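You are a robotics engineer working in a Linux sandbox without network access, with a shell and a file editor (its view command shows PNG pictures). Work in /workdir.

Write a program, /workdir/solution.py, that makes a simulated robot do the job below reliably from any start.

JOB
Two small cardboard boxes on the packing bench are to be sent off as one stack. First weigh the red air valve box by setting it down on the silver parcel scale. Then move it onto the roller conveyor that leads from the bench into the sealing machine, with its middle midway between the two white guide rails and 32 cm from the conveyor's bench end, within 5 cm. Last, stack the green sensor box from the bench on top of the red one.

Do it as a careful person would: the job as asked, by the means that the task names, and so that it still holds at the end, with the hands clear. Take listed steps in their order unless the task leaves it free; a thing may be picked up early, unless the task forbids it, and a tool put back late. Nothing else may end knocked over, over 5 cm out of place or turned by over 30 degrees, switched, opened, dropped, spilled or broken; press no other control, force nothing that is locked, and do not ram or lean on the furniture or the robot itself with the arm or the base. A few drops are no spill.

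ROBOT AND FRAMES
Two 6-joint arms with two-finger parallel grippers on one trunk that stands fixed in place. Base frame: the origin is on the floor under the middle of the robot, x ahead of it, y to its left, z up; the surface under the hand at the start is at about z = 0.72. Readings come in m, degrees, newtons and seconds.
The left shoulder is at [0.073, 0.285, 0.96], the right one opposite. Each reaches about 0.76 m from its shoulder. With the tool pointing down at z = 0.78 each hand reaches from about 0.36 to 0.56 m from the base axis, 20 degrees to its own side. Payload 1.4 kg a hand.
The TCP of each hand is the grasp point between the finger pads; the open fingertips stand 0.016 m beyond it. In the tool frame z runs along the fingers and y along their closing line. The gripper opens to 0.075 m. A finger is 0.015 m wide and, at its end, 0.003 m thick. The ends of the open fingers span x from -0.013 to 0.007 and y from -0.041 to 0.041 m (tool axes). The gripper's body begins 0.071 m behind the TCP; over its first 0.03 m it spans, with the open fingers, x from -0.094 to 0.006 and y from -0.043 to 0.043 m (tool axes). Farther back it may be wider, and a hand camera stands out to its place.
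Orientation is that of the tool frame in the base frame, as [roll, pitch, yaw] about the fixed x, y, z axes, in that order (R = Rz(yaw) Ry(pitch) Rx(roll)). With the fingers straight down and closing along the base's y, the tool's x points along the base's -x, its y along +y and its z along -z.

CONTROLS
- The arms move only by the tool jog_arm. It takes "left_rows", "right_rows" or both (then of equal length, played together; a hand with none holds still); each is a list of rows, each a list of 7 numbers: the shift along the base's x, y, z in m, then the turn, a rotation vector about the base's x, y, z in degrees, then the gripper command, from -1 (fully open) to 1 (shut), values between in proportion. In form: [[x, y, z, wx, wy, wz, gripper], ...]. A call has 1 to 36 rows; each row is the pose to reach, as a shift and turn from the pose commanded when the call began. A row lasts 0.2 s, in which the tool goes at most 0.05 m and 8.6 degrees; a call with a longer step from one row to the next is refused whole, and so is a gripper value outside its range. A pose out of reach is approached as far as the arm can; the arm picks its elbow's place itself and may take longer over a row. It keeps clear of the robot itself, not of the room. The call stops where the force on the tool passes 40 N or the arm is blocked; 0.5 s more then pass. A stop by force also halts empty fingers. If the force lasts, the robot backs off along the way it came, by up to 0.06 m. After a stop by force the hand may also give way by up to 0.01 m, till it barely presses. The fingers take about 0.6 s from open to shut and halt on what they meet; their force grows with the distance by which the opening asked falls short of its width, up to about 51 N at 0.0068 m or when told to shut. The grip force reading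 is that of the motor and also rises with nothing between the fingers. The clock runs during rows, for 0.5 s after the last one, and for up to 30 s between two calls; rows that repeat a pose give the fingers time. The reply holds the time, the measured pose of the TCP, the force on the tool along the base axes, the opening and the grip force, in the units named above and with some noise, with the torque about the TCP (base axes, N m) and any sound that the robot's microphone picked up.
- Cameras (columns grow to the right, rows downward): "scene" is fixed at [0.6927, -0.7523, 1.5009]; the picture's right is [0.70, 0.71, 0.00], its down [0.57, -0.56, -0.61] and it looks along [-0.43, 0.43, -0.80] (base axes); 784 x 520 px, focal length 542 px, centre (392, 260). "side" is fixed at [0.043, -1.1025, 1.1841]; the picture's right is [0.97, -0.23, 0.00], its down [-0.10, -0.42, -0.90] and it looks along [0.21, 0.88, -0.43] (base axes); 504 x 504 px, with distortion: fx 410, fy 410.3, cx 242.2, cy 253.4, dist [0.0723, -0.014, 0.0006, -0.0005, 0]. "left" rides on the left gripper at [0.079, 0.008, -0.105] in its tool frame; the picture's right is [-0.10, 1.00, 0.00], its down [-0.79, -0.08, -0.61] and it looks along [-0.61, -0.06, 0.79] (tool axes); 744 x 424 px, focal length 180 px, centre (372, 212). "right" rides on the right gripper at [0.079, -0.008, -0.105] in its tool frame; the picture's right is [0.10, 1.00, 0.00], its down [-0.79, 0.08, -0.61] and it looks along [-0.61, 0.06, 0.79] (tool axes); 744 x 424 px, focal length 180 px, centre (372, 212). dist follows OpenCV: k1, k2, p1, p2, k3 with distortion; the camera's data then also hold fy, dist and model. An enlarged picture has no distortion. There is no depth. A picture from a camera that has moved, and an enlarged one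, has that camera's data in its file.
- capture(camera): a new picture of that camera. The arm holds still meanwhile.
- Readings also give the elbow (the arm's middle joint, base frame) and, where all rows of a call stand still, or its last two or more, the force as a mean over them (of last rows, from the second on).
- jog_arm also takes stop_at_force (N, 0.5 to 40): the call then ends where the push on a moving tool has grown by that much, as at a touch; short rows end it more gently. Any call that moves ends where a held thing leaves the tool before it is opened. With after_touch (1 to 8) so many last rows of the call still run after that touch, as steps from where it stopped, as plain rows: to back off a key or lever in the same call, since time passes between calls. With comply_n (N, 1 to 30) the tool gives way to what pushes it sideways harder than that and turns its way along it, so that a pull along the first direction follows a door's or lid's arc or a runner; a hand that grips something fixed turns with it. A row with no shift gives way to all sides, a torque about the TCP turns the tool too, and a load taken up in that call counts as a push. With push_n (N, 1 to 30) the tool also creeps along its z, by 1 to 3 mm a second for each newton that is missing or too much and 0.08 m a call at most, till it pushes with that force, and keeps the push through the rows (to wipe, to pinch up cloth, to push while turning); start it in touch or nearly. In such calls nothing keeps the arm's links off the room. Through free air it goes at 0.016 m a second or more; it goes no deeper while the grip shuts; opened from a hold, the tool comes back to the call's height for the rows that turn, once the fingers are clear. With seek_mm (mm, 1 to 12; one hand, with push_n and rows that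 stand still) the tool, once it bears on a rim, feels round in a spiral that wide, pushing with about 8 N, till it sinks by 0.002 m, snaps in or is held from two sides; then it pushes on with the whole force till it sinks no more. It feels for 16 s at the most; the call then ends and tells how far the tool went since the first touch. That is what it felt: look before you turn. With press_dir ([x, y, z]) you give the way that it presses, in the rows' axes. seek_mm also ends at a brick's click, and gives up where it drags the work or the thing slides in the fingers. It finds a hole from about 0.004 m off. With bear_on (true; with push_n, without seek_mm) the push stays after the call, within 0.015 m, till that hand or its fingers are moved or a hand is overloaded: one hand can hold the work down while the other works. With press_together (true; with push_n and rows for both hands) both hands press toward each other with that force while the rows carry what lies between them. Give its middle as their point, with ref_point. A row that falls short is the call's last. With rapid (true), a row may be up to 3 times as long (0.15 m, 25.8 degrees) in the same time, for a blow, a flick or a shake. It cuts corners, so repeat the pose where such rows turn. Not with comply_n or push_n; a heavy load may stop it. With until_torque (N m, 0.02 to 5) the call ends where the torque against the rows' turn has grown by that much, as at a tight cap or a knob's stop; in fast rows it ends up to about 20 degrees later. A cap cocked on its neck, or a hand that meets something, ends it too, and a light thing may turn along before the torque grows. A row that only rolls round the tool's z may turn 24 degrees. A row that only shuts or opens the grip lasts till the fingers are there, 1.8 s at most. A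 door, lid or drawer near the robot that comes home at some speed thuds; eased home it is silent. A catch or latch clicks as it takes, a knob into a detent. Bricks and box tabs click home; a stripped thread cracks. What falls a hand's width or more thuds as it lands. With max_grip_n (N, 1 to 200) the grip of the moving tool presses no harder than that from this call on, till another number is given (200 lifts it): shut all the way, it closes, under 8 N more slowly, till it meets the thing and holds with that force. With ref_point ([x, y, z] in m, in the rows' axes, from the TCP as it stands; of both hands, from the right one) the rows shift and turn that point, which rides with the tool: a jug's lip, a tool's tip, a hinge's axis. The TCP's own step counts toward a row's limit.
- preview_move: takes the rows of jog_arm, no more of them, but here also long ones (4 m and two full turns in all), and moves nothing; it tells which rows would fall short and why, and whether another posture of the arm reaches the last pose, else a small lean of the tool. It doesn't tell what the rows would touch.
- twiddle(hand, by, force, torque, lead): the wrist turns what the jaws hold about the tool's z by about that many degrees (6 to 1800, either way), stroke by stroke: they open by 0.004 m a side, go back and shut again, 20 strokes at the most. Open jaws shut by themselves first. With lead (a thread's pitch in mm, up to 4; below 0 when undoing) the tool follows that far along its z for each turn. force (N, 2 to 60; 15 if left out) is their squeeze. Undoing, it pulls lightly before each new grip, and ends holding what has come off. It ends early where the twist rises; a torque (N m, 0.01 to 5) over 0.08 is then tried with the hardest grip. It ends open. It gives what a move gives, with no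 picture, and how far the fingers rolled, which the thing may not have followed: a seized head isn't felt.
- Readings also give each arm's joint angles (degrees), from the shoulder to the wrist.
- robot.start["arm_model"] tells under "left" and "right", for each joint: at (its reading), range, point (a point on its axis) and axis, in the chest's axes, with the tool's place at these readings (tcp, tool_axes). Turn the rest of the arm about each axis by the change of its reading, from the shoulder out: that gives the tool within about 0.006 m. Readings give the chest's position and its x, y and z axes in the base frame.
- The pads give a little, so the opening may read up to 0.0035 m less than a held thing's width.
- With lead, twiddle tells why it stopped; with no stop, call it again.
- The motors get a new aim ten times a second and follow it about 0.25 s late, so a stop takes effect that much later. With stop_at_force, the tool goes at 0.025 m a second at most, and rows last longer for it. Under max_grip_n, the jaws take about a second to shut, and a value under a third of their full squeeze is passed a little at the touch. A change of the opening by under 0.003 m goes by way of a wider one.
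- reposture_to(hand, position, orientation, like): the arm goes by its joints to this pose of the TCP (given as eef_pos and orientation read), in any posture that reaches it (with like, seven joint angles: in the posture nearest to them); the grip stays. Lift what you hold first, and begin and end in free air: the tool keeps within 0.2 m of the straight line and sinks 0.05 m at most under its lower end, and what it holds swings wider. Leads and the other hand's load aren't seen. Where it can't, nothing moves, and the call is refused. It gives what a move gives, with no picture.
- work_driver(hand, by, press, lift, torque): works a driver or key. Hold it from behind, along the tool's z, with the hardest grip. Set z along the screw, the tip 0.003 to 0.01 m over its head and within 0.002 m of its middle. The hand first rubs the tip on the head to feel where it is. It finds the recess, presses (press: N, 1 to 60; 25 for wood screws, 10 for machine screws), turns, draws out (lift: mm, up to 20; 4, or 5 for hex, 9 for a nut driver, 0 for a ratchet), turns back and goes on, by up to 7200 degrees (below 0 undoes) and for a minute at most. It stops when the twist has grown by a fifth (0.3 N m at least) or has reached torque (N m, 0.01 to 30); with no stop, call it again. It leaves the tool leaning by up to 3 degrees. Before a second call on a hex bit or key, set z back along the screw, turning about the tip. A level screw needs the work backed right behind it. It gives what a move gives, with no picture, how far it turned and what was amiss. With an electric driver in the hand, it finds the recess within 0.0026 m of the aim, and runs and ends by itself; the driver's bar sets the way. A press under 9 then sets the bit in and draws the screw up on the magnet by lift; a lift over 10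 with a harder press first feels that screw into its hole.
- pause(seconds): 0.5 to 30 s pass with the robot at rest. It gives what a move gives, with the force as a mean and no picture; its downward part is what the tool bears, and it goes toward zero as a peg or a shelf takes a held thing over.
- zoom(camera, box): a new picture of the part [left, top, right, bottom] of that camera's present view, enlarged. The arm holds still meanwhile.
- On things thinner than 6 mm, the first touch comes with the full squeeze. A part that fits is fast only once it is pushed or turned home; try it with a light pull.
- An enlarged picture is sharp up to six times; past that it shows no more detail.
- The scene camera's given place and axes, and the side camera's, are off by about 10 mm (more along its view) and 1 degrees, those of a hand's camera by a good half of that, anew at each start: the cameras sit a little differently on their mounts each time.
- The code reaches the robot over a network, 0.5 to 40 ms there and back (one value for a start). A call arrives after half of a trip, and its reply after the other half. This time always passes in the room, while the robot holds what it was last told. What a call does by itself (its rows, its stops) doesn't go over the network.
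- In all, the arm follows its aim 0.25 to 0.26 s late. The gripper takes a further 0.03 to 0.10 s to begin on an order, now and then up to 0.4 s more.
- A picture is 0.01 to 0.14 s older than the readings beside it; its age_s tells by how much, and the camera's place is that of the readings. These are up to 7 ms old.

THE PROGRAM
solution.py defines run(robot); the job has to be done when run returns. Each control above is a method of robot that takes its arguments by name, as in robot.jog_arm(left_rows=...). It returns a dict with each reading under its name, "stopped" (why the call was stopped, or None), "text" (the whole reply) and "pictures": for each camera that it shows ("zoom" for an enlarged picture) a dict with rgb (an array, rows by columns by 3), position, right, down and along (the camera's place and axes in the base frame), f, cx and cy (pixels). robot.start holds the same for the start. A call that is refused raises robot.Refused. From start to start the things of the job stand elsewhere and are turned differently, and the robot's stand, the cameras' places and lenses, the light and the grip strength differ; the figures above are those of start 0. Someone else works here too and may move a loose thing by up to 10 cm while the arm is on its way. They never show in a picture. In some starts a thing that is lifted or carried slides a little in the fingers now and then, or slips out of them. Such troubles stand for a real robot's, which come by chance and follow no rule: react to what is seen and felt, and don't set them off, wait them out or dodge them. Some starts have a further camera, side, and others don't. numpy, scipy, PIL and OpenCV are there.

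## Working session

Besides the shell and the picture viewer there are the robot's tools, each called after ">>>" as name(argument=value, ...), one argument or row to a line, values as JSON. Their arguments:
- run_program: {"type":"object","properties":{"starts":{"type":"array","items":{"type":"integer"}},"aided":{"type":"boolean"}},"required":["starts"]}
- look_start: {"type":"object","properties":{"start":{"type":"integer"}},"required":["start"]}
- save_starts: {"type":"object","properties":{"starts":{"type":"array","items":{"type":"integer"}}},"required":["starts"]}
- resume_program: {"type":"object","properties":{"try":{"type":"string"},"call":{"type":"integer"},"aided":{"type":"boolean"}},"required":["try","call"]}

Start 0 reads:
clock: 0.0
left_eef_pos: [0.272, -0.0081, 0.9603]
left_orientation: [-179.6, 0.0, 179.8]
left_wrist_force: [-0.3, 0.0, 0.5]
left_torque: [-0.01, 0.01, 0.0]
left_opening: 0.0751
left_grip_force: 0.0
left_joint angles: [50.2, 28.8, 0.0, 72.9, 77.9, 89.7, 50.0]
left_elbow: [0.154, 0.1868, 1.1909]
right_eef_pos: [0.2979, -0.4525, 0.9611]
right_orientation: [179.9, 0.5, 179.9]
right_wrist_force: [0.2, 0.4, -0.2]
right_torque: [-0.01, 0.02, 0.01]
right_opening: 0.0751
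right_grip_force: 0.0
right_joint angles: [-28.6, 10.3, 0.0, 97.6, 71.8, 89.7, -28.4]
right_elbow: [0.1191, -0.3319, 1.22]
chest position: [-0.0002, 0.0, 0.9599]
chest axes: [[1.0, 0.0004, 0.0], [-0.0004, 1.0, 0.0], [0.0, 0.0, 1.0]]
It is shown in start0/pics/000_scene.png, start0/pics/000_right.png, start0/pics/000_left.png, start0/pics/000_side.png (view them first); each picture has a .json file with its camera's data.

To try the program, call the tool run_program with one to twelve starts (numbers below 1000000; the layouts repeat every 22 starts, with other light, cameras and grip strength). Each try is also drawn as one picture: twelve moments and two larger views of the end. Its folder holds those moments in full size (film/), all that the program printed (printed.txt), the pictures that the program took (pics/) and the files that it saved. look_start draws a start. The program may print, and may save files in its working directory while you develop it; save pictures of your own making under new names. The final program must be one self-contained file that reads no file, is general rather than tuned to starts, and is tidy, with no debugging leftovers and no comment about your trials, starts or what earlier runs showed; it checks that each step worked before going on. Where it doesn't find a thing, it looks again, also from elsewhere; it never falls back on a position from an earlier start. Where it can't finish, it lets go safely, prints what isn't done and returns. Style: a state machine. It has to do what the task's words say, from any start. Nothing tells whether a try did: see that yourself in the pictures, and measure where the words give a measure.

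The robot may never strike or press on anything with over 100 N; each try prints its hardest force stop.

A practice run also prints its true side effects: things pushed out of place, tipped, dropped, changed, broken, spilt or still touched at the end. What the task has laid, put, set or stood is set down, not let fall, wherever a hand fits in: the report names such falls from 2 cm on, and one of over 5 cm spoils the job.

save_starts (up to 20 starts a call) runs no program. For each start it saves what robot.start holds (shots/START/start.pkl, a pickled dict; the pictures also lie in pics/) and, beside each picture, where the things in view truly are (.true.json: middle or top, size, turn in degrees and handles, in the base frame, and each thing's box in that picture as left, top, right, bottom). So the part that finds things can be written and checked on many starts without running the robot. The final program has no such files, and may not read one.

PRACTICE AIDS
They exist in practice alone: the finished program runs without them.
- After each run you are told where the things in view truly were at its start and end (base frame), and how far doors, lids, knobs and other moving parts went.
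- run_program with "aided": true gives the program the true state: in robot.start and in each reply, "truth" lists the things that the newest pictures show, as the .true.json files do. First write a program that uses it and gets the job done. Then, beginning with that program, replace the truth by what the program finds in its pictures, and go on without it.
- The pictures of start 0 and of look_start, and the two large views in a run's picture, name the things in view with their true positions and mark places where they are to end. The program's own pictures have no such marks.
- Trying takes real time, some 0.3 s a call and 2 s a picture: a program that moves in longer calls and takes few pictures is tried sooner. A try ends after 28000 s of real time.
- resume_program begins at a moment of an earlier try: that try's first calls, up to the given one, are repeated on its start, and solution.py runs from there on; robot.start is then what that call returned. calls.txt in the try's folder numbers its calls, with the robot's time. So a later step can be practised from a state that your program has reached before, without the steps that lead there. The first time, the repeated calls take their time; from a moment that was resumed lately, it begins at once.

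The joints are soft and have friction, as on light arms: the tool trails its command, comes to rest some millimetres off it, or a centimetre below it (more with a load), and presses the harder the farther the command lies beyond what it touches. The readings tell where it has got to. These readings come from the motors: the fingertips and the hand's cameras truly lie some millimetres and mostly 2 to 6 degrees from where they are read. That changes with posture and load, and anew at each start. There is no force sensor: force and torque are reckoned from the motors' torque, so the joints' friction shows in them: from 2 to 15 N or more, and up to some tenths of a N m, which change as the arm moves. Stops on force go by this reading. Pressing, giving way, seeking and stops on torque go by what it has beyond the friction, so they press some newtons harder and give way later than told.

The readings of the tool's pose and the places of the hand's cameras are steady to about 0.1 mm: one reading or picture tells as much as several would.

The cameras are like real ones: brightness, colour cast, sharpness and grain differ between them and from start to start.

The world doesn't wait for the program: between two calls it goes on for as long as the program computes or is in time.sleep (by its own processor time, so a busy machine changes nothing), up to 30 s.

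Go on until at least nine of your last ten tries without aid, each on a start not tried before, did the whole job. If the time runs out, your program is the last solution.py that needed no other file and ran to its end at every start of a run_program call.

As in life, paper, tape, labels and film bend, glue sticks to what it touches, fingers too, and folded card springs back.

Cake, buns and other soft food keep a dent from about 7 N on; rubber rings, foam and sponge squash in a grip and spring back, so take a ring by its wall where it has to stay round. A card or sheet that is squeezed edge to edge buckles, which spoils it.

```bash
cd /workdir; ls -laR . | head -50; for f in start0/pics/*.json; do echo $f; cat $f; echo; done; nproc; free -g; python3 -c "import cv2, numpy, scipy; print(cv2.__version__, numpy.__version__, scipy.__version__)"; python3 --version
```

```text
.:
total 16
drwxr-xr-x  4 agent agent 4096 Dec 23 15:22 .
drwxr-xr-x 22 root  root  4096 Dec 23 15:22 ..
drwxr-xr-x  2 agent agent 4096 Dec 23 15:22 pics
drwxr-xr-x  3 agent agent 4096 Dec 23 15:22 start0

./pics:
total 8
drwxr-xr-x 2 agent agent 4096 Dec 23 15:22 .
drwxr-xr-x 4 agent agent 4096 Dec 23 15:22 ..

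./start0:
total 12
drwxr-xr-x 3 agent agent 4096 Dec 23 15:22 .
drwxr-xr-x 4 agent agent 4096 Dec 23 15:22 ..
drwxr-xr-x 2 agent agent 4096 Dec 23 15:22 pics

./start0/pics:
total 1972
drwxr-xr-x 2 agent agent   4096 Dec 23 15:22 .
drwxr-xr-x 3 agent agent   4096 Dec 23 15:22 ..
-rw-r--r-- 1 agent agent    198 Jan  1  1970 000_left.json
-rw-r--r-- 1 agent agent 493442 Jan  1  1970 000_left.png
-rw-r--r-- 1 agent agent    199 Jan  1  1970 000_right.json
-rw-r--r-- 1 agent agent 442082 Jan  1  1970 000_right.png
-rw-r--r-- 1 agent agent    197 Jan  1  1970 000_scene.json
-rw-r--r-- 1 agent agent 692342 Jan  1  1970 000_scene.png
-rw-r--r-- 1 agent agent    275 Jan  1  1970 000_side.json
-rw-r--r-- 1 agent agent 360101 Jan  1  1970 000_side.png
start0/pics/000_left.json
{"position": [0.1923, 0.0003, 1.0651], "right": [0.1013, 0.9949, -0.0084], "down": [0.787, -0.075, 0.6124], "along": [0.6087, -0.0686, -0.7905], "f": 179.8, "cx": 372.0, "cy": 212.0, "age_s": 0.049}
start0/pics/000_right.json
{"position": [0.2175, -0.4605, 1.0658], "right": [-0.0949, 0.9955, -0.0005], "down": [0.7829, 0.075, 0.6176], "along": [0.6149, 0.0582, -0.7865], "f": 179.8, "cx": 372.0, "cy": 212.0, "age_s": 0.048}
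start0/pics/000_scene.json
{"position": [0.6927, -0.7523, 1.5009], "right": [0.7041, 0.7101, 0.0], "down": [0.5653, -0.5606, -0.6051], "along": [-0.4297, 0.426, -0.7962], "f": 541.8, "cx": 392.0, "cy": 260.0, "age_s": 0.033}
start0/pics/000_side.json
{"position": [0.043, -1.1025, 1.1841], "right": [0.9723, -0.2339, 0.0], "down": [-0.1005, -0.418, -0.9029], "along": [0.2112, 0.8778, -0.4299], "f": 410.0, "cx": 242.2, "cy": 253.4, "fy": 410.3, "dist": [0.0723, -0.014, 0.0006, -0.0005, 0], "model": "radial", "age_s": 0.022}
2
               total        used        free      shared  buff/cache   available
Mem:               3           0           3           0           0           3
Swap:              0           0           0
4.12.0 2.3.5 1.16.1
Python 3.13.15
```

View /workdir/start0/pics/000_scene.png

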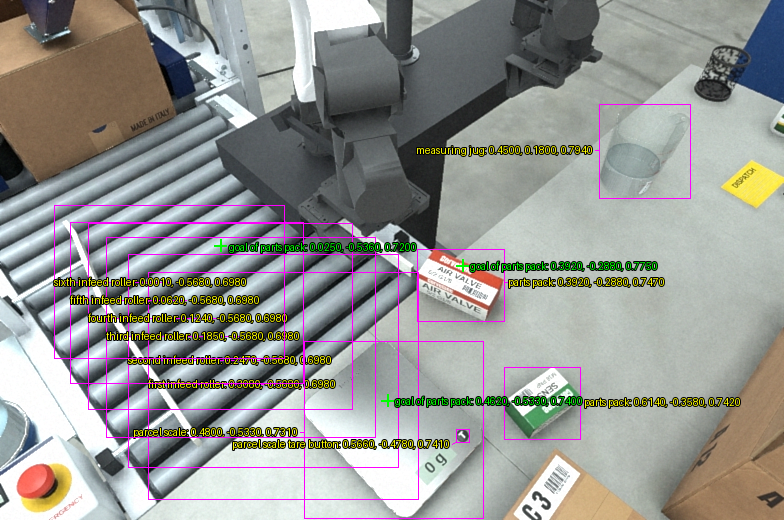

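View /workdir/start0/pics/000_right.png

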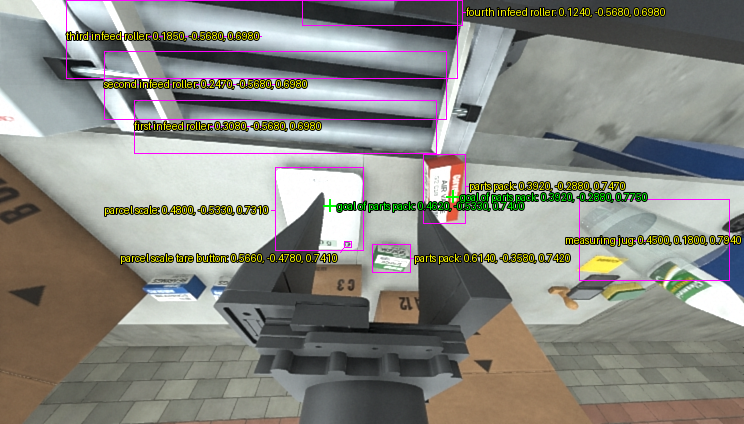

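View /workdir/start0/pics/000_left.png

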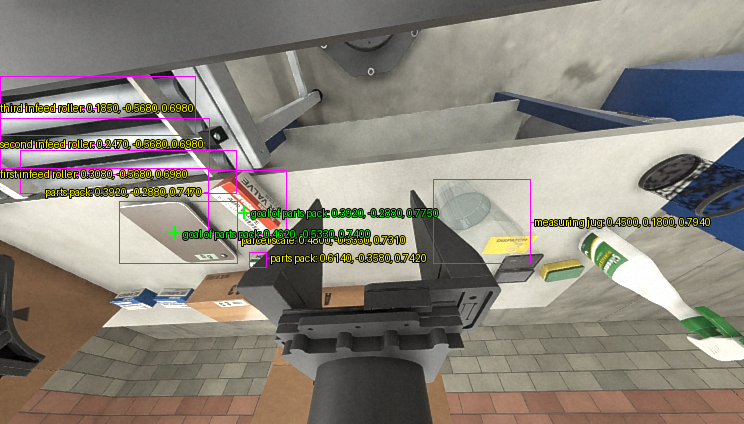

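View /workdir/start0/pics/000_side.png

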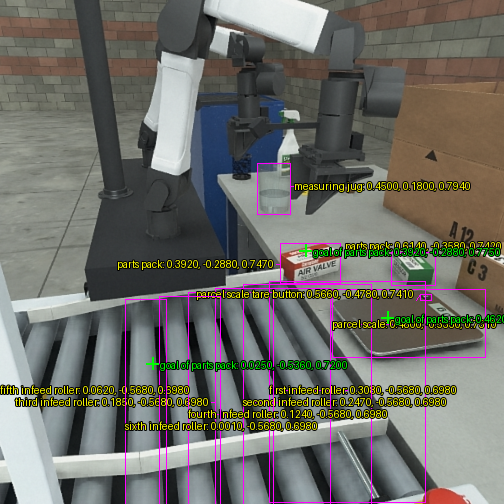

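>>> save_starts(
  starts=[0,1,2,3,4,5,6,7,8,9,10,11,12,13,14,15,16,17,18,19],
)

```text
shots/0: start.pkl, pics/000_scene.true.json, pics/000_right.true.json, pics/000_left.true.json, pics/000_side.true.json
shots/1: start.pkl, pics/000_scene.true.json, pics/000_right.true.json, pics/000_left.true.json, pics/000_side.true.json
shots/2: start.pkl, pics/000_scene.true.json, pics/000_right.true.json, pics/000_left.true.json, pics/000_side.true.json
shots/3: start.pkl, pics/000_scene.true.json, pics/000_right.true.json, pics/000_left.true.json, pics/000_side.true.json
shots/4: start.pkl, pics/000_scene.true.json, pics/000_right.true.json, pics/000_left.true.json, pics/000_side.true.json
shots/5: start.pkl, pics/000_scene.true.json, pics/000_right.true.json, pics/000_left.true.json, pics/000_side.true.json
shots/6: start.pkl, pics/000_scene.true.json, pics/000_right.true.json, pics/000_left.true.json, pics/000_side.true.json
shots/7: start.pkl, pics/000_scene.true.json, pics/000_right.true.json, pics/000_left.true.json, pics/000_side.true.json
shots/8: start.pkl, pics/000_scene.true.json, pics/000_right.true.json, pics/000_left.true.json, pics/000_side.true.json
shots/9: start.pkl, pics/000_scene.true.json, pics/000_right.true.json, pics/000_left.true.json, pics/000_side.true.json
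shots/10: start.pkl, pics/000_scene.true.json, pics/000_right.true.json, pics/000_left.true.json, pics/000_side.true.json
shots/11: start.pkl, pics/000_scene.true.json, pics/000_right.true.json, pics/000_left.true.json, pics/000_side.true.json
shots/12: start.pkl, pics/000_scene.true.json, pics/000_right.true.json, pics/000_left.true.json, pics/000_side.true.json
shots/13: start.pkl, pics/000_scene.true.json, pics/000_right.true.json, pics/000_left.true.json, pics/000_side.true.json
shots/14: start.pkl, pics/000_scene.true.json, pics/000_right.true.json, pics/000_left.true.json, pics/000_side.true.json
shots/15: start.pkl, pics/000_scene.true.json, pics/000_right.true.json, pics/000_left.true.json, pics/000_side.true.json
shots/16: start.pkl, pics/000_scene.true.json, pics/000_right.true.json, pics/000_left.true.json, pics/000_side.true.json
shots/17: start.pkl, pics/000_scene.true.json, pics/000_right.true.json, pics/000_left.true.json, pics/000_side.true.json
shots/18: start.pkl, pics/000_scene.true.json, pics/000_right.true.json, pics/000_left.true.json, pics/000_side.true.json
shots/19: start.pkl, pics/000_scene.true.json, pics/000_right.true.json, pics/000_left.true.json, pics/000_side.true.json
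```

```bash
cd /workdir; ls -R shots/0; cat shots/0/pics/000_scene.true.json; echo; python3 -c "
import pickle, numpy as np
d=pickle.load(open('shots/0/start.pkl','rb'))
for k,v in d.items():
    if k=='pictures':
        for c,p in v.items():
            print(c,{a:(b.shape if hasattr(b,'shape') and a=='rgb' else b) for a,b in p.items()})
    else: print(k,repr(v))
"
```

```text
shots/0:
pics
start.pkl

shots/0/pics:
000_left.json
000_left.png
000_left.true.json
000_right.json
000_right.png
000_right.true.json
000_scene.json
000_scene.png
000_scene.true.json
000_side.json
000_side.png
000_side.true.json
{"time_s": 0.0, "things": [{"name": "parts pack", "centre": [0.392, -0.288, 0.747], "size": [0.13, 0.06, 0.05], "yaw": 16.0, "tilt": 0, "foot_top_z": [0.722, 0.772], "box": [417, 249, 504, 321]}, {"name": "parcel scale pan", "top": [0.462, -0.533, 0.74], "size": [0.146, 0.14], "yaw": 90.0}, {"name": "infeed conveyor", "top": [0.025, -0.536, 0.72], "size": [0.12, 0.14], "yaw": 90.0}, {"name": "parts pack", "centre": [0.614, -0.358, 0.742], "size": [0.09, 0.055, 0.04], "yaw": -100.0, "tilt": 0, "foot_top_z": [0.722, 0.762], "box": [504, 367, 580, 439]}, {"name": "first infeed roller", "centre": [0.308, -0.568, 0.698], "moves": "turns", "axis": [0.0, -1.0, 0.0], "pivot": [0.308, -0.536, 0.698], "now": 0.0, "shut_open": [0.0, 360.0], "box": [148, 272, 418, 499]}, {"name": "second infeed roller", "centre": [0.247, -0.568, 0.698], "moves": "turns", "axis": [0.0, -1.0, 0.0], "pivot": [0.247, -0.536, 0.698], "now": 0.0, "shut_open": [0.0, 360.0], "box": [128, 254, 398, 467]}, {"name": "parcel scale", "centre": [0.48, -0.533, 0.731], "size": [0.17, 0.22, 0.018], "yaw": 90.0, "tilt": 0, "foot_top_z": [0.722, 0.74], "box": [304, 341, 483, 518]}, {"name": "measuring jug", "centre":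 [0.45, 0.18, 0.794], "size": [0.173, 0.12, 0.145], "yaw": 70.0, "tilt": 0, "foot_top_z": [0.722, 0.867], "handles": [[0.477, 0.256, 0.802]], "box": [599, 104, 690, 198]}, {"name": "third infeed roller", "centre": [0.185, -0.568, 0.698], "moves": "turns", "axis": [0.0, -1.0, 0.0], "pivot": [0.185, -0.536, 0.698], "now": 0.0, "shut_open": [0.0, 360.0], "box": [106, 237, 375, 437]}, {"name": "fourth infeed roller", "centre": [0.124, -0.568, 0.698], "moves": "turns", "axis": [0.0, -1.0, 0.0], "pivot": [0.124, -0.536, 0.698], "now": 0.0, "shut_open": [0.0, 360.0], "box": [88, 223, 352, 409]}, {"name": "parcel scale tare button", "centre": [0.566, -0.478, 0.741], "handles": [[0.566, -0.478, 0.743]], "moves": "slides", "axis": [0.0, 0.0, -1.0], "now": -0.0, "shut_open": [0.0, 0.002], "box": [456, 429, 469, 442]}, {"name": "fifth infeed roller", "centre": [0.062, -0.568, 0.698], "moves": "turns", "axis": [0.0, -1.0, 0.0], "pivot": [0.062, -0.536, 0.698], "now": 0.0, "shut_open": [0.0, 360.0], "box": [70, 222, 303, 383]}, {"name": "sixth infeed roller", "centre": [0.001, -0.568, 0.698], "moves": "turns", "axis": [0.0, -1.0, 0.0], "pivot": [0.001, -0.536, 0.698], "now": 0.0, "shut_open": [0.0, 360.0], "box": [54, 205, 284, 358]}]}
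stopped None
text 'clock: 0.0\nleft_eef_pos: [0.272, -0.0081, 0.9603]\nleft_orientation: [-179.6, 0.0, 179.8]\nleft_wrist_force: [-0.3, 0.0, 0.5]\nleft_torque: [-0.01, 0.01, 0.0]\nleft_opening: 0.0751\nleft_grip_force: 0.0\nleft_joint angles: [50.2, 28.8, 0.0, 72.9, 77.9, 89.7, 50.0]\nleft_elbow: [0.154, 0.1868, 1.1909]\nright_eef_pos: [0.2979, -0.4525, 0.9611]\nright_orientation: [179.9, 0.5, 179.9]\nright_wrist_force: [0.2, 0.4, -0.2]\nright_torque: [-0.01, 0.02, 0.01]\nright_opening: 0.0751\nright_grip_force: 0.0\nright_joint angles: [-28.6, 10.3, 0.0, 97.6, 71.8, 89.7, -28.4]\nright_elbow: [0.1191, -0.3319, 1.22]\nchest position: [-0.0002, 0.0, 0.9599]\nchest axes: [[1.0, 0.0004, 0.0], [-0.0004, 1.0, 0.0], [0.0, 0.0, 1.0]]'
clock 0.0
left_eef_pos [0.272, -0.0081, 0.9603]
left_orientation [-179.6, 0.0, 179.8]
left_wrist_force [-0.3, 0.0, 0.5]
left_torque [-0.01, 0.01, 0.0]
left_opening 0.0751
left_grip_force 0.0
left_joint angles [50.2, 28.8, 0.0, 72.9, 77.9, 89.7, 50.0]
left_elbow [0.154, 0.1868, 1.1909]
right_eef_pos [0.2979, -0.4525, 0.9611]
right_orientation [179.9, 0.5, 179.9]
right_wrist_force [0.2, 0.4, -0.2]
right_torque [-0.01, 0.02, 0.01]
right_opening 0.0751
right_grip_force 0.0
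right_joint angles [-28.6, 10.3, 0.0, 97.6, 71.8, 89.7, -28.4]
right_elbow [0.1191, -0.3319, 1.22]
chest position [-0.0002, 0.0, 0.9599]
chest axes [[1.0, 0.0004, 0.0], [-0.0004, 1.0, 0.0], [0.0, 0.0, 1.0]]
scene {'position': array([ 0.6927, -0.7523,  1.5009]), 'right': array([0.7041, 0.7101, 0.    ]), 'down': array([ 0.5653, -0.5606, -0.6051]), 'along': array([-0.4297,  0.426 , -0.7962]), 'f': 541.8, 'cx': 392.0, 'cy': 260.0, 'age_s': 0.033, 'rgb': (520, 784, 3)}
right {'position': array([ 0.2175, -0.4605,  1.0658]), 'right': array([-9.490e-02,  9.955e-01, -5.000e-04]), 'down': array([0.7829, 0.075 , 0.6176]), 'along': array([ 0.6149,  0.0582, -0.7865]), 'f': 179.8, 'cx': 372.0, 'cy': 212.0, 'age_s': 0.048, 'rgb': (424, 744, 3)}
left {'position': array([1.9230e-01, 3.0000e-04, 1.0651e+00]), 'right': array([ 0.1013,  0.9949, -0.0084]), 'down': array([ 0.787 , -0.075 ,  0.6124]), 'along': array([ 0.6087, -0.0686, -0.7905]), 'f': 179.8, 'cx': 372.0, 'cy': 212.0, 'age_s': 0.049, 'rgb': (424, 744, 3)}
side {'position': array([ 0.043 , -1.1025,  1.1841]), 'right': array([ 0.9723, -0.2339,  0.    ]), 'down': array([-0.1005, -0.418 , -0.9029]), 'along': array([ 0.2112,  0.8778, -0.4299]), 'f': 410.0, 'cx': 242.2, 'cy': 253.4, 'fy': 410.3, 'dist': array([ 0.0723, -0.014 ,  0.0006, -0.0005,  0.    ]), 'model': 'radial', 'age_s': 0.022, 'rgb': (504, 504, 3)}
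arm_model {'left': {'at': [50.21, 28.83, 0.0, 72.86, 77.94, 89.75, 49.99], 'range': [[-148.0, 173.0], [-88.0, 118.0], [0.0, 0.0], [2.0, 175.0], [-88.0, 88.0], [2.0, 178.0], [-118.0, 118.0]], 'point': [[0.06, 0.3, -0.0409], [0.0728, 0.2846, 0.0], [0.0728, 0.2846, 0.0], [0.1542, 0.1868, 0.2313], [0.3156, -0.0069, 0.2404], [0.3412, -0.0376, 0.1666], [0.3159, -0.0075, 0.1311]], 'axis': [[0.0, 0.0, -1.0], [0.7684, 0.6399, 0.0], [0.0, 0.0, 0.0], [0.7684, 0.6399, 0.0], [0.7684, 0.6399, 0.0], [0.6399, -0.7684, 0.0064], [-0.0007, 0.0077, 1.0]], 'slides': [False, False, False, False, False, False, False], 'tcp': [0.272, -0.0084, 0.0001], 'tool_axes': [[-1.0, 0.0039, -0.0008], [0.0039, 1.0, -0.0077], [0.0007, -0.0077, -1.0]]}, 'right': {'at': [-28.57, 10.27, 0.0, 97.59, 71.76, 89.74, -28.41], 'range': [[-148.0, 173.0], [-88.0, 118.0], [0.0, 0.0], [2.0, 175.0], [-88.0, 88.0], [2.0, 178.0], [-118.0, 118.0]], 'point': [[0.06, -0.3, -0.0409], [0.0776, -0.3095, 0.0], [0.0776, -0.3095, 0.0], [0.1189, -0.3321, 0.2598], [0.3399, -0.4524, 0.2417], [0.375, -0.4715, 0.168], [0.3406, -0.4526, 0.1324]], 'axis': [[0.0, 0.0, 1.0], [0.4783, 0.8782, 0.0], [0.0, 0.0, 0.0], [0.4783, 0.8782, 0.0], [0.4783, 0.8782, 0.0], [-0.8782, 0.4783, -0.0065], [0.0079, 0.0009, -1.0]], 'slides': [False, False, False, False, False, False, False], 'tcp': [0.2976, -0.4524, 0.0011], 'tool_axes': [[-1.0, 0.0028, -0.0079], [0.0028, 1.0, 0.0009], [0.0079, 0.0009, -1.0]]}}
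```

>>> save_starts(
  starts=[20,21,22,23,24,25,26,27,28,29,30,31,32,33,34,35,36,37,38,39],
)

```text
shots/20: start.pkl, pics/000_scene.true.json, pics/000_right.true.json, pics/000_left.true.json, pics/000_side.true.json
shots/21: start.pkl, pics/000_scene.true.json, pics/000_right.true.json, pics/000_left.true.json, pics/000_side.true.json
shots/22: start.pkl, pics/000_scene.true.json, pics/000_right.true.json, pics/000_left.true.json, pics/000_side.true.json
shots/23: start.pkl, pics/000_scene.true.json, pics/000_right.true.json, pics/000_left.true.json, pics/000_side.true.json
shots/24: start.pkl, pics/000_scene.true.json, pics/000_right.true.json, pics/000_left.true.json, pics/000_side.true.json
shots/25: start.pkl, pics/000_scene.true.json, pics/000_right.true.json, pics/000_left.true.json, pics/000_side.true.json
shots/26: start.pkl, pics/000_scene.true.json, pics/000_right.true.json, pics/000_left.true.json, pics/000_side.true.json
shots/27: start.pkl, pics/000_scene.true.json, pics/000_right.true.json, pics/000_left.true.json, pics/000_side.true.json
shots/28: start.pkl, pics/000_scene.true.json, pics/000_right.true.json, pics/000_left.true.json, pics/000_side.true.json
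shots/29: start.pkl, pics/000_scene.true.json, pics/000_right.true.json, pics/000_left.true.json, pics/000_side.true.json
shots/30: start.pkl, pics/000_scene.true.json, pics/000_right.true.json, pics/000_left.true.json, pics/000_side.true.json
shots/31: start.pkl, pics/000_scene.true.json, pics/000_right.true.json, pics/000_left.true.json, pics/000_side.true.json
shots/32: start.pkl, pics/000_scene.true.json, pics/000_right.true.json, pics/000_left.true.json, pics/000_side.true.json
shots/33: start.pkl, pics/000_scene.true.json, pics/000_right.true.json, pics/000_left.true.json, pics/000_side.true.json
shots/34: start.pkl, pics/000_scene.true.json, pics/000_right.true.json, pics/000_left.true.json, pics/000_side.true.json
shots/35: start.pkl, pics/000_scene.true.json, pics/000_right.true.json, pics/000_left.true.json, pics/000_side.true.json
shots/36: start.pkl, pics/000_scene.true.json, pics/000_right.true.json, pics/000_left.true.json, pics/000_side.true.json
shots/37: start.pkl, pics/000_scene.true.json, pics/000_right.true.json, pics/000_left.true.json, pics/000_side.true.json
shots/38: start.pkl, pics/000_scene.true.json, pics/000_right.true.json, pics/000_left.true.json, pics/000_side.true.json
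shots/39: start.pkl, pics/000_scene.true.json, pics/000_right.true.json, pics/000_left.true.json, pics/000_side.true.json
```

```bash
cd /workdir; mkdir -p dev; cat > dev/tab.py <<'E'
import pickle, json, glob, numpy as np
for s in range(40):
    d=pickle.load(open(f'shots/{s}/start.pkl','rb'))
    th={}
    for f in glob.glob(f'shots/{s}/pics/*.true.json'):
        for t in json.load(open(f))['things']:
            th[(t['name'],str(t.get('size')))]=t
    print(s, list(d['pictures']), 'R',d['right_eef_pos'],'L',d['left_eef_pos'], 'chest', d['chest position'], 'scene', d['pictures']['scene']['position'], d['pictures']['scene']['f'])
    for k,t in sorted(th.items()):
        if 'roller' in k[0] and 'first' not in k[0]: continue
        print('    ',k[0], t.get('centre',t.get('top')), t.get('size'), t.get('yaw'), t.get('axis',''))
E
python3 dev/tab.py | head -230
```

```text
0 ['scene', 'right', 'left', 'side'] R [0.2979, -0.4525, 0.9611] L [0.272, -0.0081, 0.9603] chest [-0.0002, 0.0, 0.9599] scene [ 0.6927 -0.7523  1.5009] 541.8
     first infeed roller [0.308, -0.568, 0.698] None None [0.0, -1.0, 0.0]
     infeed conveyor [0.025, -0.536, 0.72] [0.12, 0.14] 90.0 
     measuring jug [0.45, 0.18, 0.794] [0.173, 0.12, 0.145] 70.0 
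     parcel scale [0.48, -0.533, 0.731] [0.17, 0.22, 0.018] 90.0 
     parcel scale pan [0.462, -0.533, 0.74] [0.146, 0.14] 90.0 
     parcel scale tare button [0.566, -0.478, 0.741] None None [0.0, 0.0, -1.0]
     parts pack [0.614, -0.358, 0.742] [0.09, 0.055, 0.04] -100.0 
     parts pack [0.392, -0.288, 0.747] [0.13, 0.06, 0.05] 16.0 
1 ['scene', 'right', 'left', 'side'] R [0.2623, -0.3455, 0.9277] L [0.2715, -0.0117, 0.9583] chest [-0.0001, -0.0, 0.9602] scene [ 0.6469 -0.7797  1.4978] 544.0
     first infeed roller [0.308, -0.618, 0.698] None None [0.0, -1.0, 0.0]
     infeed conveyor [0.025, -0.586, 0.72] [0.12, 0.14] 90.0 
     measuring jug [0.45, 0.13, 0.794] [0.173, 0.12, 0.145] 70.0 
     parcel scale [0.443, -0.55, 0.731] [0.17, 0.22, 0.018] 90.0 
     parcel scale pan [0.425, -0.55, 0.74] [0.146, 0.14] 90.0 
     parcel scale tare button [0.529, -0.495, 0.741] None None [0.0, 0.0, -1.0]
     parts pack [0.592, -0.365, 0.742] [0.09, 0.055, 0.04] 110.0 
     parts pack [0.452, -0.229, 0.747] [0.13, 0.06, 0.05] -172.0 
2 ['scene', 'right', 'left', 'side'] R [0.2647, -0.3544, 0.9948] L [0.2747, -0.0127, 0.9626] chest [-0.0001, -0.0, 0.9599] scene [ 0.8124 -0.5749  1.6022] 535.1
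     first infeed roller [0.358, -0.568, 0.698] None None [0.0, -1.0, 0.0]
     infeed conveyor [0.075, -0.536, 0.72] [0.12, 0.14] 90.0 
     measuring jug [0.5, 0.18, 0.794] [0.173, 0.12, 0.145] 70.0 
     parcel scale [0.567, -0.5, 0.731] [0.17, 0.22, 0.018] 90.0 
     parcel scale pan [0.549, -0.5, 0.74] [0.146, 0.14] 90.0 
     parts pack [0.726, -0.233, 0.742] [0.09, 0.055, 0.04] 56.0 
     parts pack [0.564, -0.245, 0.747] [0.13, 0.06, 0.05] 109.0 
3 ['scene', 'right', 'left', 'side'] R [0.2626, -0.0752, 0.9811] L [0.3227, 0.2287, 1.0117] chest [0.0002, 0.0001, 0.96] scene [ 1.0736 -0.2274  1.382 ] 666.9
     first infeed roller [0.584, -0.148, 0.698] None None [0.71, -0.71, 0.0]
     infeed conveyor [0.362, -0.326, 0.72] [0.12, 0.14] 135.0 
     measuring jug [0.192, 0.521, 0.794] [0.173, 0.12, 0.145] 148.0 
     parcel scale [0.612, 0.067, 0.731] [0.17, 0.22, 0.018] 135.0 
     parcel scale pan [0.599, 0.054, 0.74] [0.146, 0.14] 135.0 
     parcel scale tare button [0.634, 0.167, 0.741] None None [0.0, 0.0, -1.0]
     parts pack [0.535, 0.346, 0.742] [0.09, 0.055, 0.04] -147.0 
     parts pack [0.444, 0.148, 0.747] [0.13, 0.06, 0.05] -39.0 
     plain side flap of box a-twelve [0.626, 0.52, 1.025] None None [-0.71, 0.71, 0.0]
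4 ['scene', 'right', 'left', 'side'] R [0.2323, -0.3173, 0.9921] L [0.2716, -0.0331, 0.9303] chest [-0.0001, -0.0, 0.96] scene [ 0.88   -0.5169  1.3764] 601.7
     first infeed roller [0.308, -0.568, 0.698] None None [0.0, -1.0, 0.0]
     infeed conveyor [0.025, -0.536, 0.72] [0.12, 0.14] 90.0 
     measuring jug [0.45, 0.18, 0.794] [0.173, 0.12, 0.145] 70.0 
     parcel scale [0.441, -0.5, 0.731] [0.17, 0.22, 0.018] 90.0 
     parcel scale pan [0.423, -0.5, 0.74] [0.146, 0.14] 90.0 
     parcel scale tare button [0.527, -0.445, 0.741] None None [0.0, 0.0, -1.0]
     parts pack [0.548, -0.278, 0.742] [0.09, 0.055, 0.04] 168.0 
     parts pack [0.417, -0.289, 0.747] [0.13, 0.06, 0.05] 93.0 
5 ['scene', 'right', 'left', 'side'] R [0.2705, 0.0269, 0.9523] L [0.2875, 0.2716, 0.9884] chest [-0.0001, 0.0002, 0.9601] scene [ 1.0342 -0.1747  1.3497] 642.3
     first infeed roller [0.568, 0.158, 0.698] None None [1.0, 0.0, 0.0]
     infeed conveyor [0.537, -0.125, 0.72] [0.12, 0.14] -180.0 
     parcel scale [0.569, 0.33, 0.731] [0.17, 0.22, 0.018] 180.0 
     parcel scale pan [0.569, 0.312, 0.74] [0.146, 0.14] 180.0 
     parcel scale tare button [0.514, 0.416, 0.741] None None [0.0, 0.0, -1.0]
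     parts pack [0.314, 0.389, 0.742] [0.09, 0.055, 0.04] -97.0 
     parts pack [0.383, 0.222, 0.747] [0.13, 0.06, 0.05] -16.0 
     plain side flap of box a-twelve [0.125, 0.66, 1.025] None None [-1.0, 0.0, 0.0]
6 ['scene', 'right', 'left', 'side'] R [0.2332, -0.3162, 1.0209] L [0.2676, -0.0492, 0.9311] chest [-0.0, -0.0, 0.9598] scene [ 0.9363 -0.6156  1.3124] 605.0
     first infeed roller [0.358, -0.568, 0.698] None None [0.0, -1.0, 0.0]
     infeed conveyor [0.075, -0.536, 0.72] [0.12, 0.14] 90.0 
     measuring jug [0.5, 0.18, 0.794] [0.173, 0.12, 0.145] 70.0 
     parcel scale [0.53, -0.44, 0.731] [0.17, 0.22, 0.018] 90.0 
     parcel scale pan [0.512, -0.44, 0.74] [0.146, 0.14] 90.0 
     parts pack [0.589, -0.091, 0.742] [0.09, 0.055, 0.04] 73.0 
     parts pack [0.52, -0.29, 0.747] [0.13, 0.06, 0.05] -12.0 
7 ['scene', 'right', 'left', 'side'] R [0.2838, -0.3952, 0.9281] L [0.4035, 0.3695, 0.9245] chest [0.0001, -0.0002, 0.96] scene [ 0.8259 -0.495   1.5512] 644.5
     dispatch card [0.635, 0.35, 0.723] [0.127, 0.076, 0.002] 86.0 
     first infeed roller [0.308, -0.568, 0.698] None None [0.0, -1.0, 0.0]
     infeed conveyor [0.025, -0.537, 0.72] [0.12, 0.14] 90.0 
     measuring jug [0.45, 0.18, 0.794] [0.173, 0.12, 0.145] 70.0 
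     parcel scale [0.48, -0.451, 0.731] [0.17, 0.22, 0.018] 90.0 
     parcel scale pan [0.462, -0.451, 0.74] [0.146, 0.14] 90.0 
     parcel scale tare button [0.566, -0.396, 0.741] None None [0.0, 0.0, -1.0]
     parts pack [0.437, -0.256, 0.742] [0.09, 0.055, 0.04] 17.0 
     parts pack [0.483, -0.136, 0.747] [0.13, 0.06, 0.05] -10.0 
     pen pot [0.43, 0.59, 0.771] [0.08, 0.08, 0.098] 90.0 
     spray bottle [0.63, 0.57, 0.857] [0.111, 0.058, 0.27] 20.0 
     spray bottle trigger [0.596, 0.557, 0.947] None None [0.34, -0.94, 0.0]
8 ['scene', 'right', 'left', 'side'] R [0.3156, -0.364, 0.9289] L [0.2732, -0.0153, 0.9303] chest [-0.0001, -0.0, 0.96] scene [ 0.8528 -0.5359  1.5339] 540.5
     first infeed roller [0.358, -0.568, 0.698] None None [0.0, -1.0, 0.0]
     infeed conveyor [0.075, -0.537, 0.72] [0.12, 0.14] 90.0 
     measuring jug [0.5, 0.18, 0.794] [0.173, 0.12, 0.145] 70.0 
     parcel scale [0.53, -0.538, 0.731] [0.17, 0.22, 0.018] 90.0 
     parcel scale pan [0.512, -0.538, 0.74] [0.146, 0.14] 90.0 
     parcel scale tare button [0.616, -0.483, 0.741] None None [0.0, 0.0, -1.0]
     parts pack [0.597, -0.248, 0.742] [0.09, 0.055, 0.04] 16.0 
     parts pack [0.442, -0.379, 0.747] [0.13, 0.06, 0.05] 24.0 
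9 ['scene', 'right', 'left', 'side'] R [0.2405, -0.3109, 0.9802] L [0.2708, -0.025, 0.9306] chest [0.0, -0.0001, 0.9599] scene [ 0.6609 -0.6844  1.5931] 593.2
     first infeed roller [0.408, -0.568, 0.698] None None [0.0, -1.0, 0.0]
     infeed conveyor [0.125, -0.536, 0.72] [0.12, 0.14] 90.0 
     measuring jug [0.55, 0.18, 0.794] [0.173, 0.12, 0.145] 70.0 
     parcel scale [0.58, -0.444, 0.731] [0.17, 0.22, 0.018] 90.0 
     parcel scale pan [0.562, -0.444, 0.74] [0.146, 0.14] 90.0 
     parts pack [0.683, -0.16, 0.742] [0.09, 0.055, 0.04] -100.0 
     parts pack [0.517, -0.263, 0.747] [0.13, 0.06, 0.05] 75.0 
10 ['scene', 'right', 'left', 'side'] R [0.2655, -0.2912, 0.9686] L [0.2678, -0.0496, 0.9311] chest [-0.0001, -0.0001, 0.96] scene [ 0.3084 -0.8139  1.5825] 632.0
     first infeed roller [0.408, -0.568, 0.698] None None [0.0, -1.0, 0.0]
     infeed conveyor [0.125, -0.537, 0.72] [0.12, 0.14] 90.0 
     measuring jug [0.55, 0.18, 0.794] [0.173, 0.12, 0.145] 70.0 
     parcel scale [0.58, -0.457, 0.731] [0.17, 0.22, 0.018] 90.0 
     parcel scale pan [0.562, -0.457, 0.74] [0.146, 0.14] 90.0 
     parts pack [0.661, -0.25, 0.742] [0.09, 0.055, 0.04] -166.0 
     parts pack [0.478, -0.267, 0.747] [0.13, 0.06, 0.05] -65.0 
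11 ['scene', 'right', 'left', 'side'] R [0.2827, -0.333, 0.9284] L [0.2726, -0.0217, 0.9302] chest [0.0001, -0.0001, 0.96] scene [ 0.7334 -0.5977  1.5022] 553.5
     first infeed roller [0.308, -0.568, 0.698] None None [0.0, -1.0, 0.0]
     infeed conveyor [0.025, -0.537, 0.72] [0.12, 0.14] 90.0 
     measuring jug [0.45, 0.18, 0.794] [0.173, 0.12, 0.145] 70.0 
     parcel scale [0.444, -0.5, 0.731] [0.17, 0.22, 0.018] 90.0 
     parcel scale pan [0.426, -0.5, 0.74] [0.146, 0.14] 90.0 
     parcel scale tare button [0.53, -0.445, 0.741] None None [0.0, 0.0, -1.0]
     parts pack [0.542, -0.262, 0.742] [0.09, 0.055, 0.04] 35.0 
     parts pack [0.381, -0.22, 0.747] [0.13, 0.06, 0.05] 98.0 
12 ['scene', 'right', 'left', 'side'] R [0.2515, -0.3907, 0.962] L [0.27, -0.0318, 0.9305] chest [-0.0001, -0.0001, 0.96] scene [ 1.011  -0.0621  1.3594] 552.6
     first infeed roller [0.408, -0.618, 0.698] None None [0.0, -1.0, 0.0]
     infeed conveyor [0.125, -0.586, 0.72] [0.12, 0.14] 90.0 
     measuring jug [0.55, 0.13, 0.794] [0.173, 0.12, 0.145] 70.0 
     parcel scale [0.58, -0.482, 0.731] [0.17, 0.22, 0.018] 90.0 
     parcel scale pan [0.562, -0.482, 0.74] [0.146, 0.14] 90.0 
     parts pack [0.683, -0.16, 0.742] [0.09, 0.055, 0.04] -72.0 
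     parts pack [0.485, -0.245, 0.747] [0.13, 0.06, 0.05] 114.0 
13 ['scene', 'right', 'left', 'side'] R [0.313, -0.1176, 0.9657] L [0.3228, 0.2265, 1.0093] chest [-0.0, -0.0, 0.96] scene [ 0.9832 -0.5277  1.3205] 709.4
     first infeed roller [0.584, -0.148, 0.698] None None [0.71, -0.71, 0.0]
     infeed conveyor [0.362, -0.326, 0.72] [0.12, 0.14] 135.0 
     measuring jug [0.192, 0.521, 0.794] [0.173, 0.12, 0.145] 148.0 
     parcel scale pan [0.684, 0.048, 0.74] [0.146, 0.14] 135.0 
     parts pack [0.564, 0.247, 0.742] [0.09, 0.055, 0.04] -133.0 
     parts pack [0.448, 0.175, 0.747] [0.13, 0.06, 0.05] -29.0 
     plain side flap of box a-twelve [0.626, 0.52, 1.025] None None [-0.71, 0.71, 0.0]
14 ['scene', 'right', 'left', 'side'] R [0.2528, -0.3859, 0.9631] L [0.2678, -0.0442, 0.931] chest [0.0001, 0.0002, 0.96] scene [ 0.7636 -0.7717  1.452 ] 525.0
     first infeed roller [0.358, -0.618, 0.698] None None [0.0, -1.0, 0.0]
     infeed conveyor [0.075, -0.586, 0.72] [0.12, 0.14] 90.0 
     measuring jug [0.5, 0.13, 0.794] [0.173, 0.12, 0.145] 70.0 
     parcel scale [0.53, -0.512, 0.731] [0.17, 0.22, 0.018] 90.0 
     parcel scale pan [0.512, -0.512, 0.74] [0.146, 0.14] 90.0 
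     parcel scale tare button [0.616, -0.457, 0.741] None None [0.0, 0.0, -1.0]
     parts pack [0.638, -0.186, 0.742] [0.09, 0.055, 0.04] -86.0 
     parts pack [0.414, -0.224, 0.747] [0.13, 0.06, 0.05] 89.0 
15 ['scene', 'right', 'left', 'side'] R [0.2651, -0.3377, 1.0034] L [0.2732, -0.0206, 0.9302] chest [-0.0001, -0.0, 0.96] scene [ 0.8174 -0.534   1.5725] 530.4
     first infeed roller [0.358, -0.568, 0.698] None None [0.0, -1.0, 0.0]
     infeed conveyor [0.075, -0.536, 0.72] [0.12, 0.14] 90.0 
     measuring jug [0.5, 0.18, 0.794] [0.173, 0.12, 0.145] 70.0 
     parcel scale [0.53, -0.559, 0.731] [0.17, 0.22, 0.018] 90.0 
     parcel scale pan [0.512, -0.559, 0.74] [0.146, 0.14] 90.0 
     parts pack [0.655, -0.315, 0.742] [0.09, 0.055, 0.04] 79.0 
     parts pack [0.433, -0.248, 0.747] [0.13, 0.06, 0.05] -50.0 
16 ['scene', 'right', 'left', 'side'] R [0.3085, -0.1307, 0.9683] L [0.285, 0.1713, 1.0177] chest [0.0001, -0.0001, 0.96] scene [0.8573 0.0184 1.562 ] 548.4
     first infeed roller [0.584, -0.148, 0.698] None None [0.71, -0.71, 0.0]
     infeed conveyor [0.362, -0.326, 0.72] [0.12, 0.14] 135.0 
     measuring jug [0.192, 0.521, 0.794] [0.173, 0.12, 0.145] 148.0 
     parcel scale [0.635, -0.001, 0.731] [0.17, 0.22, 0.018] 135.0 
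     parcel scale pan [0.622, -0.014, 0.74] [0.146, 0.14] 135.0 
     parts pack [0.503, 0.233, 0.742] [0.09, 0.055, 0.04] 74.0 
     parts pack [0.433, 0.168, 0.747] [0.13, 0.06, 0.05] -45.0 
17 ['scene', 'right', 'left', 'side'] R [0.2933, -0.3344, 0.9806] L [0.2733, -0.0131, 0.953] chest [-0.0, -0.0001, 0.96] scene [ 0.6766 -0.7768  1.4748] 547.9
     first infeed roller [0.408, -0.518, 0.698] None None [0.0, -1.0, 0.0]
     infeed conveyor [0.125, -0.487, 0.72] [0.12, 0.14] 90.0 
     measuring jug [0.55, 0.23, 0.794] [0.173, 0.12, 0.145] 70.0 
     parcel scale [0.547, -0.45, 0.731] [0.17, 0.22, 0.018] 90.0 
     parcel scale pan [0.529, -0.45, 0.74] [0.146, 0.14] 90.0 
     parcel scale tare button [0.633, -0.395, 0.741] None None [0.0, 0.0, -1.0]
     parts pack [0.612, -0.213, 0.742] [0.09, 0.055, 0.04] 23.0 
     parts pack [0.498, -0.182, 0.747] [0.13, 0.06, 0.05] -75.0 
18 ['scene', 'right', 'left', 'side'] R [0.2594, -0.3256, 1.0291] L [0.272, -0.0244, 0.93] chest [0.0, -0.0002, 0.9599] scene [ 0.0959 -0.9195  1.4436] 544.2
     first infeed roller [0.308, -0.568, 0.698] None None [0.0, -1.0, 0.0]
     infeed conveyor [0.025, -0.536, 0.72] [0.12, 0.14] 90.0 
     measuring jug [0.45, 0.18, 0.794] [0.173, 0.12, 0.145] 70.0 
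     parcel scale [0.48, -0.431, 0.731] [0.17, 0.22, 0.018] 90.0 
     parcel scale pan [0.462, -0.431, 0.74] [0.146, 0.14] 90.0 
     parcel scale tare button [0.566, -0.376, 0.741] None None [0.0, 0.0, -1.0]
     parts pack [0.551, -0.085, 0.742] [0.09, 0.055, 0.04] -33.0 
     parts pack [0.466, -0.215, 0.747] [0.13, 0.06, 0.05] -12.0 
19 ['scene', 'right', 'left', 'side'] R [0.2797, -0.3796, 1.0124] L [0.2734, -0.0003, 0.9718] chest [-0.0001, -0.0002, 0.9603] scene [ 0.8142 -0.9769  1.3504] 584.8
     infeed conveyor [0.025, -0.686, 0.72] [0.12, 0.14] 90.0 
     measuring jug [0.45, 0.03, 0.794] [0.173, 0.12, 0.145] 70.0 
     parcel scale pan [0.515, -0.65, 0.74] [0.146, 0.14] 90.0 
     parts pack [0.57, -0.306, 0.742] [0.09, 0.055, 0.04] -54.0 
     parts pack [0.429, -0.418, 0.747] [0.13, 0.06, 0.05] 27.0 
20 ['scene', 'right', 'left', 'side'] R [0.2707, 0.0368, 0.9295] L [0.2786, 0.3283, 0.9562] chest [0.0001, -0.0002, 0.96] scene [1.1105 0.1193 1.338 ] 679.4
     first infeed roller [0.568, 0.158, 0.698] None None [1.0, 0.0, 0.0]
     infeed conveyor [0.536, -0.125, 0.72] [0.12, 0.14] 180.0 
     parcel scale [0.568, 0.33, 0.731] [0.17, 0.22, 0.018] 180.0 
     parcel scale pan [0.568, 0.312, 0.74] [0.146, 0.14] 180.0 
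     parcel scale tare button [0.513, 0.416, 0.741] None None [0.0, 0.0, -1.0]
     parts pack [0.299, 0.377, 0.742] [0.09, 0.055, 0.04] -1.0 
     parts pack [0.338, 0.275, 0.747] [0.13, 0.06, 0.05] -169.0 
     plain side flap of box a-twelve [0.125, 0.66, 1.025] None None [-1.0, 0.0, 0.0]
     sealed parcel [0.53, 0.6, 0.772] [0.2, 0.15, 0.1] -177.0 
21 ['scene', 'right', 'left', 'side'] R [0.3248, -0.3553, 0.9951] L [0.4036, 0.3697, 0.9248] chest [-0.0, -0.0001, 0.96] scene [ 0.6796 -0.756   1.576 ] 536.4
     dispatch card [0.685, 0.3, 0.723] [0.127, 0.076, 0.002] 86.0 
     first infeed roller [0.358, -0.618, 0.698] None None [0.0, -1.0, 0.0]
     infeed conveyor [0.075, -0.586, 0.72] [0.12, 0.14] 90.0 
     measuring jug [0.5, 0.13, 0.794] [0.173, 0.12, 0.145] 70.0 
     parcel scale [0.53, -0.498, 0.731] [0.17, 0.22, 0.018] 90.0 
     parcel scale pan [0.512, -0.498, 0.74] [0.146, 0.14] 90.0 
     parcel scale tare button [0.616, -0.443, 0.741] None None [0.0, 0.0, -1.0]
     parts pack [0.673, -0.198, 0.742] [0.09, 0.055, 0.04] -28.0 
     parts pack [0.461, -0.155, 0.747] [0.13, 0.06, 0.05] 66.0 
     pen pot [0.48, 0.54, 0.771] [0.08, 0.08, 0.098] 90.0 
     spray bottle [0.68, 0.52, 0.857] [0.111, 0.058, 0.27] 20.0 
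     spray bottle trigger [0.646, 0.507, 0.947] None None [0.34, -0.94, 0.0]
22 ['scene', 'right', 'left', 'side'] R [0.2536, -0.3606, 1.0099] L [0.2727, -0.0212, 0.9297] chest [-0.0001, 0.0001, 0.96] scene [-0.0258 -0.8772  1.4916] 613.7
     first infeed roller [0.308, -0.568, 0.698] None None [0.0, -1.0, 0.0]
     infeed conveyor [0.025, -0.536, 0.72] [0.12, 0.14] 90.0 
     measuring jug [0.45, 0.18, 0.794] [0.173, 0.12, 0.145] 70.0 
     parcel scale [0.48, -0.533, 0.731] [0.17, 0.22, 0.018] 90.0 
     parcel scale pan [0.462, -0.533, 0.74] [0.146, 0.14] 90.0 
     parcel scale tare button [0.566, -0.478, 0.741] None None [0.0, 0.0, -1.0]
     parts pack [0.614, -0.358, 0.742] [0.09, 0.055, 0.04] -100.0 
     parts pack [0.392, -0.288, 0.747] [0.13, 0.06, 0.05] 16.0 
23 ['scene', 'right', 'left', 'side'] R [0.2811, -0.319, 0.928] L [0.2674, -0.0509, 0.9309] chest [0.0, 0.0001, 0.9601] scene [ 0.4592 -1.0185  1.8667] 714.3
     first infeed roller [0.308, -0.618, 0.698] None None [0.0, -1.0, 0.0]
     infeed conveyor [0.025, -0.586, 0.72] [0.12, 0.14] 90.0 
     measuring jug [0.45, 0.13, 0.794] [0.173, 0.12, 0.145] 70.0 
     parcel scale [0.443, -0.55, 0.731] [0.17, 0.22, 0.018] 90.0 
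     parcel scale pan [0.425, -0.55, 0.74] [0.146, 0.14] 90.0 
     parcel scale tare button [0.529, -0.495, 0.741] None None [0.0, 0.0, -1.0]
     parts pack [0.592, -0.365, 0.742] [0.09, 0.055, 0.04] 110.0 
     parts pack [0.452, -0.229, 0.747] [0.13, 0.06, 0.05] -172.0 
24 ['scene', 'right', 'left', 'side'] R [0.3016, -0.4036, 0.9614] L [0.2708, -0.0383, 0.9519] chest [-0.0001, 0.0, 0.9598] scene [ 0.8448 -0.8972  1.343 ] 622.7
     first infeed roller [0.358, -0.568, 0.698] None None [0.0, -1.0, 0.0]
     infeed conveyor [0.075, -0.536, 0.72] [0.12, 0.14] 90.0 
     measuring jug [0.5, 0.18, 0.794] [0.173, 0.12, 0.145] 70.0 
     parcel scale [0.567, -0.5, 0.731] [0.17, 0.22, 0.018] 90.0 
     parcel scale pan [0.549, -0.5, 0.74] [0.146, 0.14] 90.0 
     parcel scale tare button [0.653, -0.445, 0.741] None None [0.0, 0.0, -1.0]
     parts pack [0.726, -0.233, 0.742] [0.09, 0.055, 0.04] 56.0 
     parts pack [0.564, -0.245, 0.747] [0.13, 0.06, 0.05] 109.0 
25 ['scene', 'right', 'left', 'side'] R [0.2618, -0.0705, 1.0108] L [0.3971, 0.2389, 0.9289] chest [0.0, 0.0001, 0.9599] scene [0.9559 0.1837 1.5268] 595.9
     infeed conveyor [0.362, -0.326, 0.72] [0.12, 0.14] 135.0 
     measuring jug [0.192, 0.521, 0.794] [0.173, 0.12, 0.145] 148.0 
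     parcel scale [0.612, 0.067, 0.731] [0.17, 0.22, 0.018] 135.0 
     parcel scale pan [0.599, 0.054, 0.74] [0.146, 0.14] 135.0 
     parcel scale tare button [0.634, 0.167, 0.741] None None [0.0, 0.0, -1.0]Exception ignored on flushing sys.stdout:
BrokenPipeError: [Errno 32] Broken pipe
```

```bash
cd /workdir; cat > dev/sheet.py <<'E'
import sys, cv2, numpy as np
def sheet(files,out,cols=3,scale=1.0,labels=None):
    ims=[cv2.imread(f) if isinstance(f,str) else f for f in files]
    ims=[cv2.resize(i,None,fx=scale,fy=scale,interpolation=cv2.INTER_AREA) for i in ims]
    h=max(i.shape[0] for i in ims); w=max(i.shape[1] for i in ims)
    rows=(len(ims)+cols-1)//cols
    S=np.zeros((rows*h,cols*w,3),np.uint8)
    for k,i in enumerate(ims):
        r,c=divmod(k,cols); S[r*h:r*h+i.shape[0],c*w:c*w+i.shape[1]]=i
        if labels: cv2.putText(S,str(labels[k]),(c*w+4,r*h+18),0,0.6,(0,255,255),2)
    cv2.imwrite(out,S)
if __name__=='__main__':
    cam=sys.argv[1]; a,b=int(sys.argv[2]),int(sys.argv[3])
    sheet([f'shots/{s}/pics/000_{cam}.png' for s in range(a,b)],'dev/sheet.png',3,float(sys.argv[4]),list(range(a,b)))
E
python3 dev/sheet.py scene 0 12 0.8; cp dev/sheet.png dev/s1.png; python3 dev/sheet.py scene 12 24 0.8; cp dev/sheet.png dev/s2.png
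```

```text
(no output)
```

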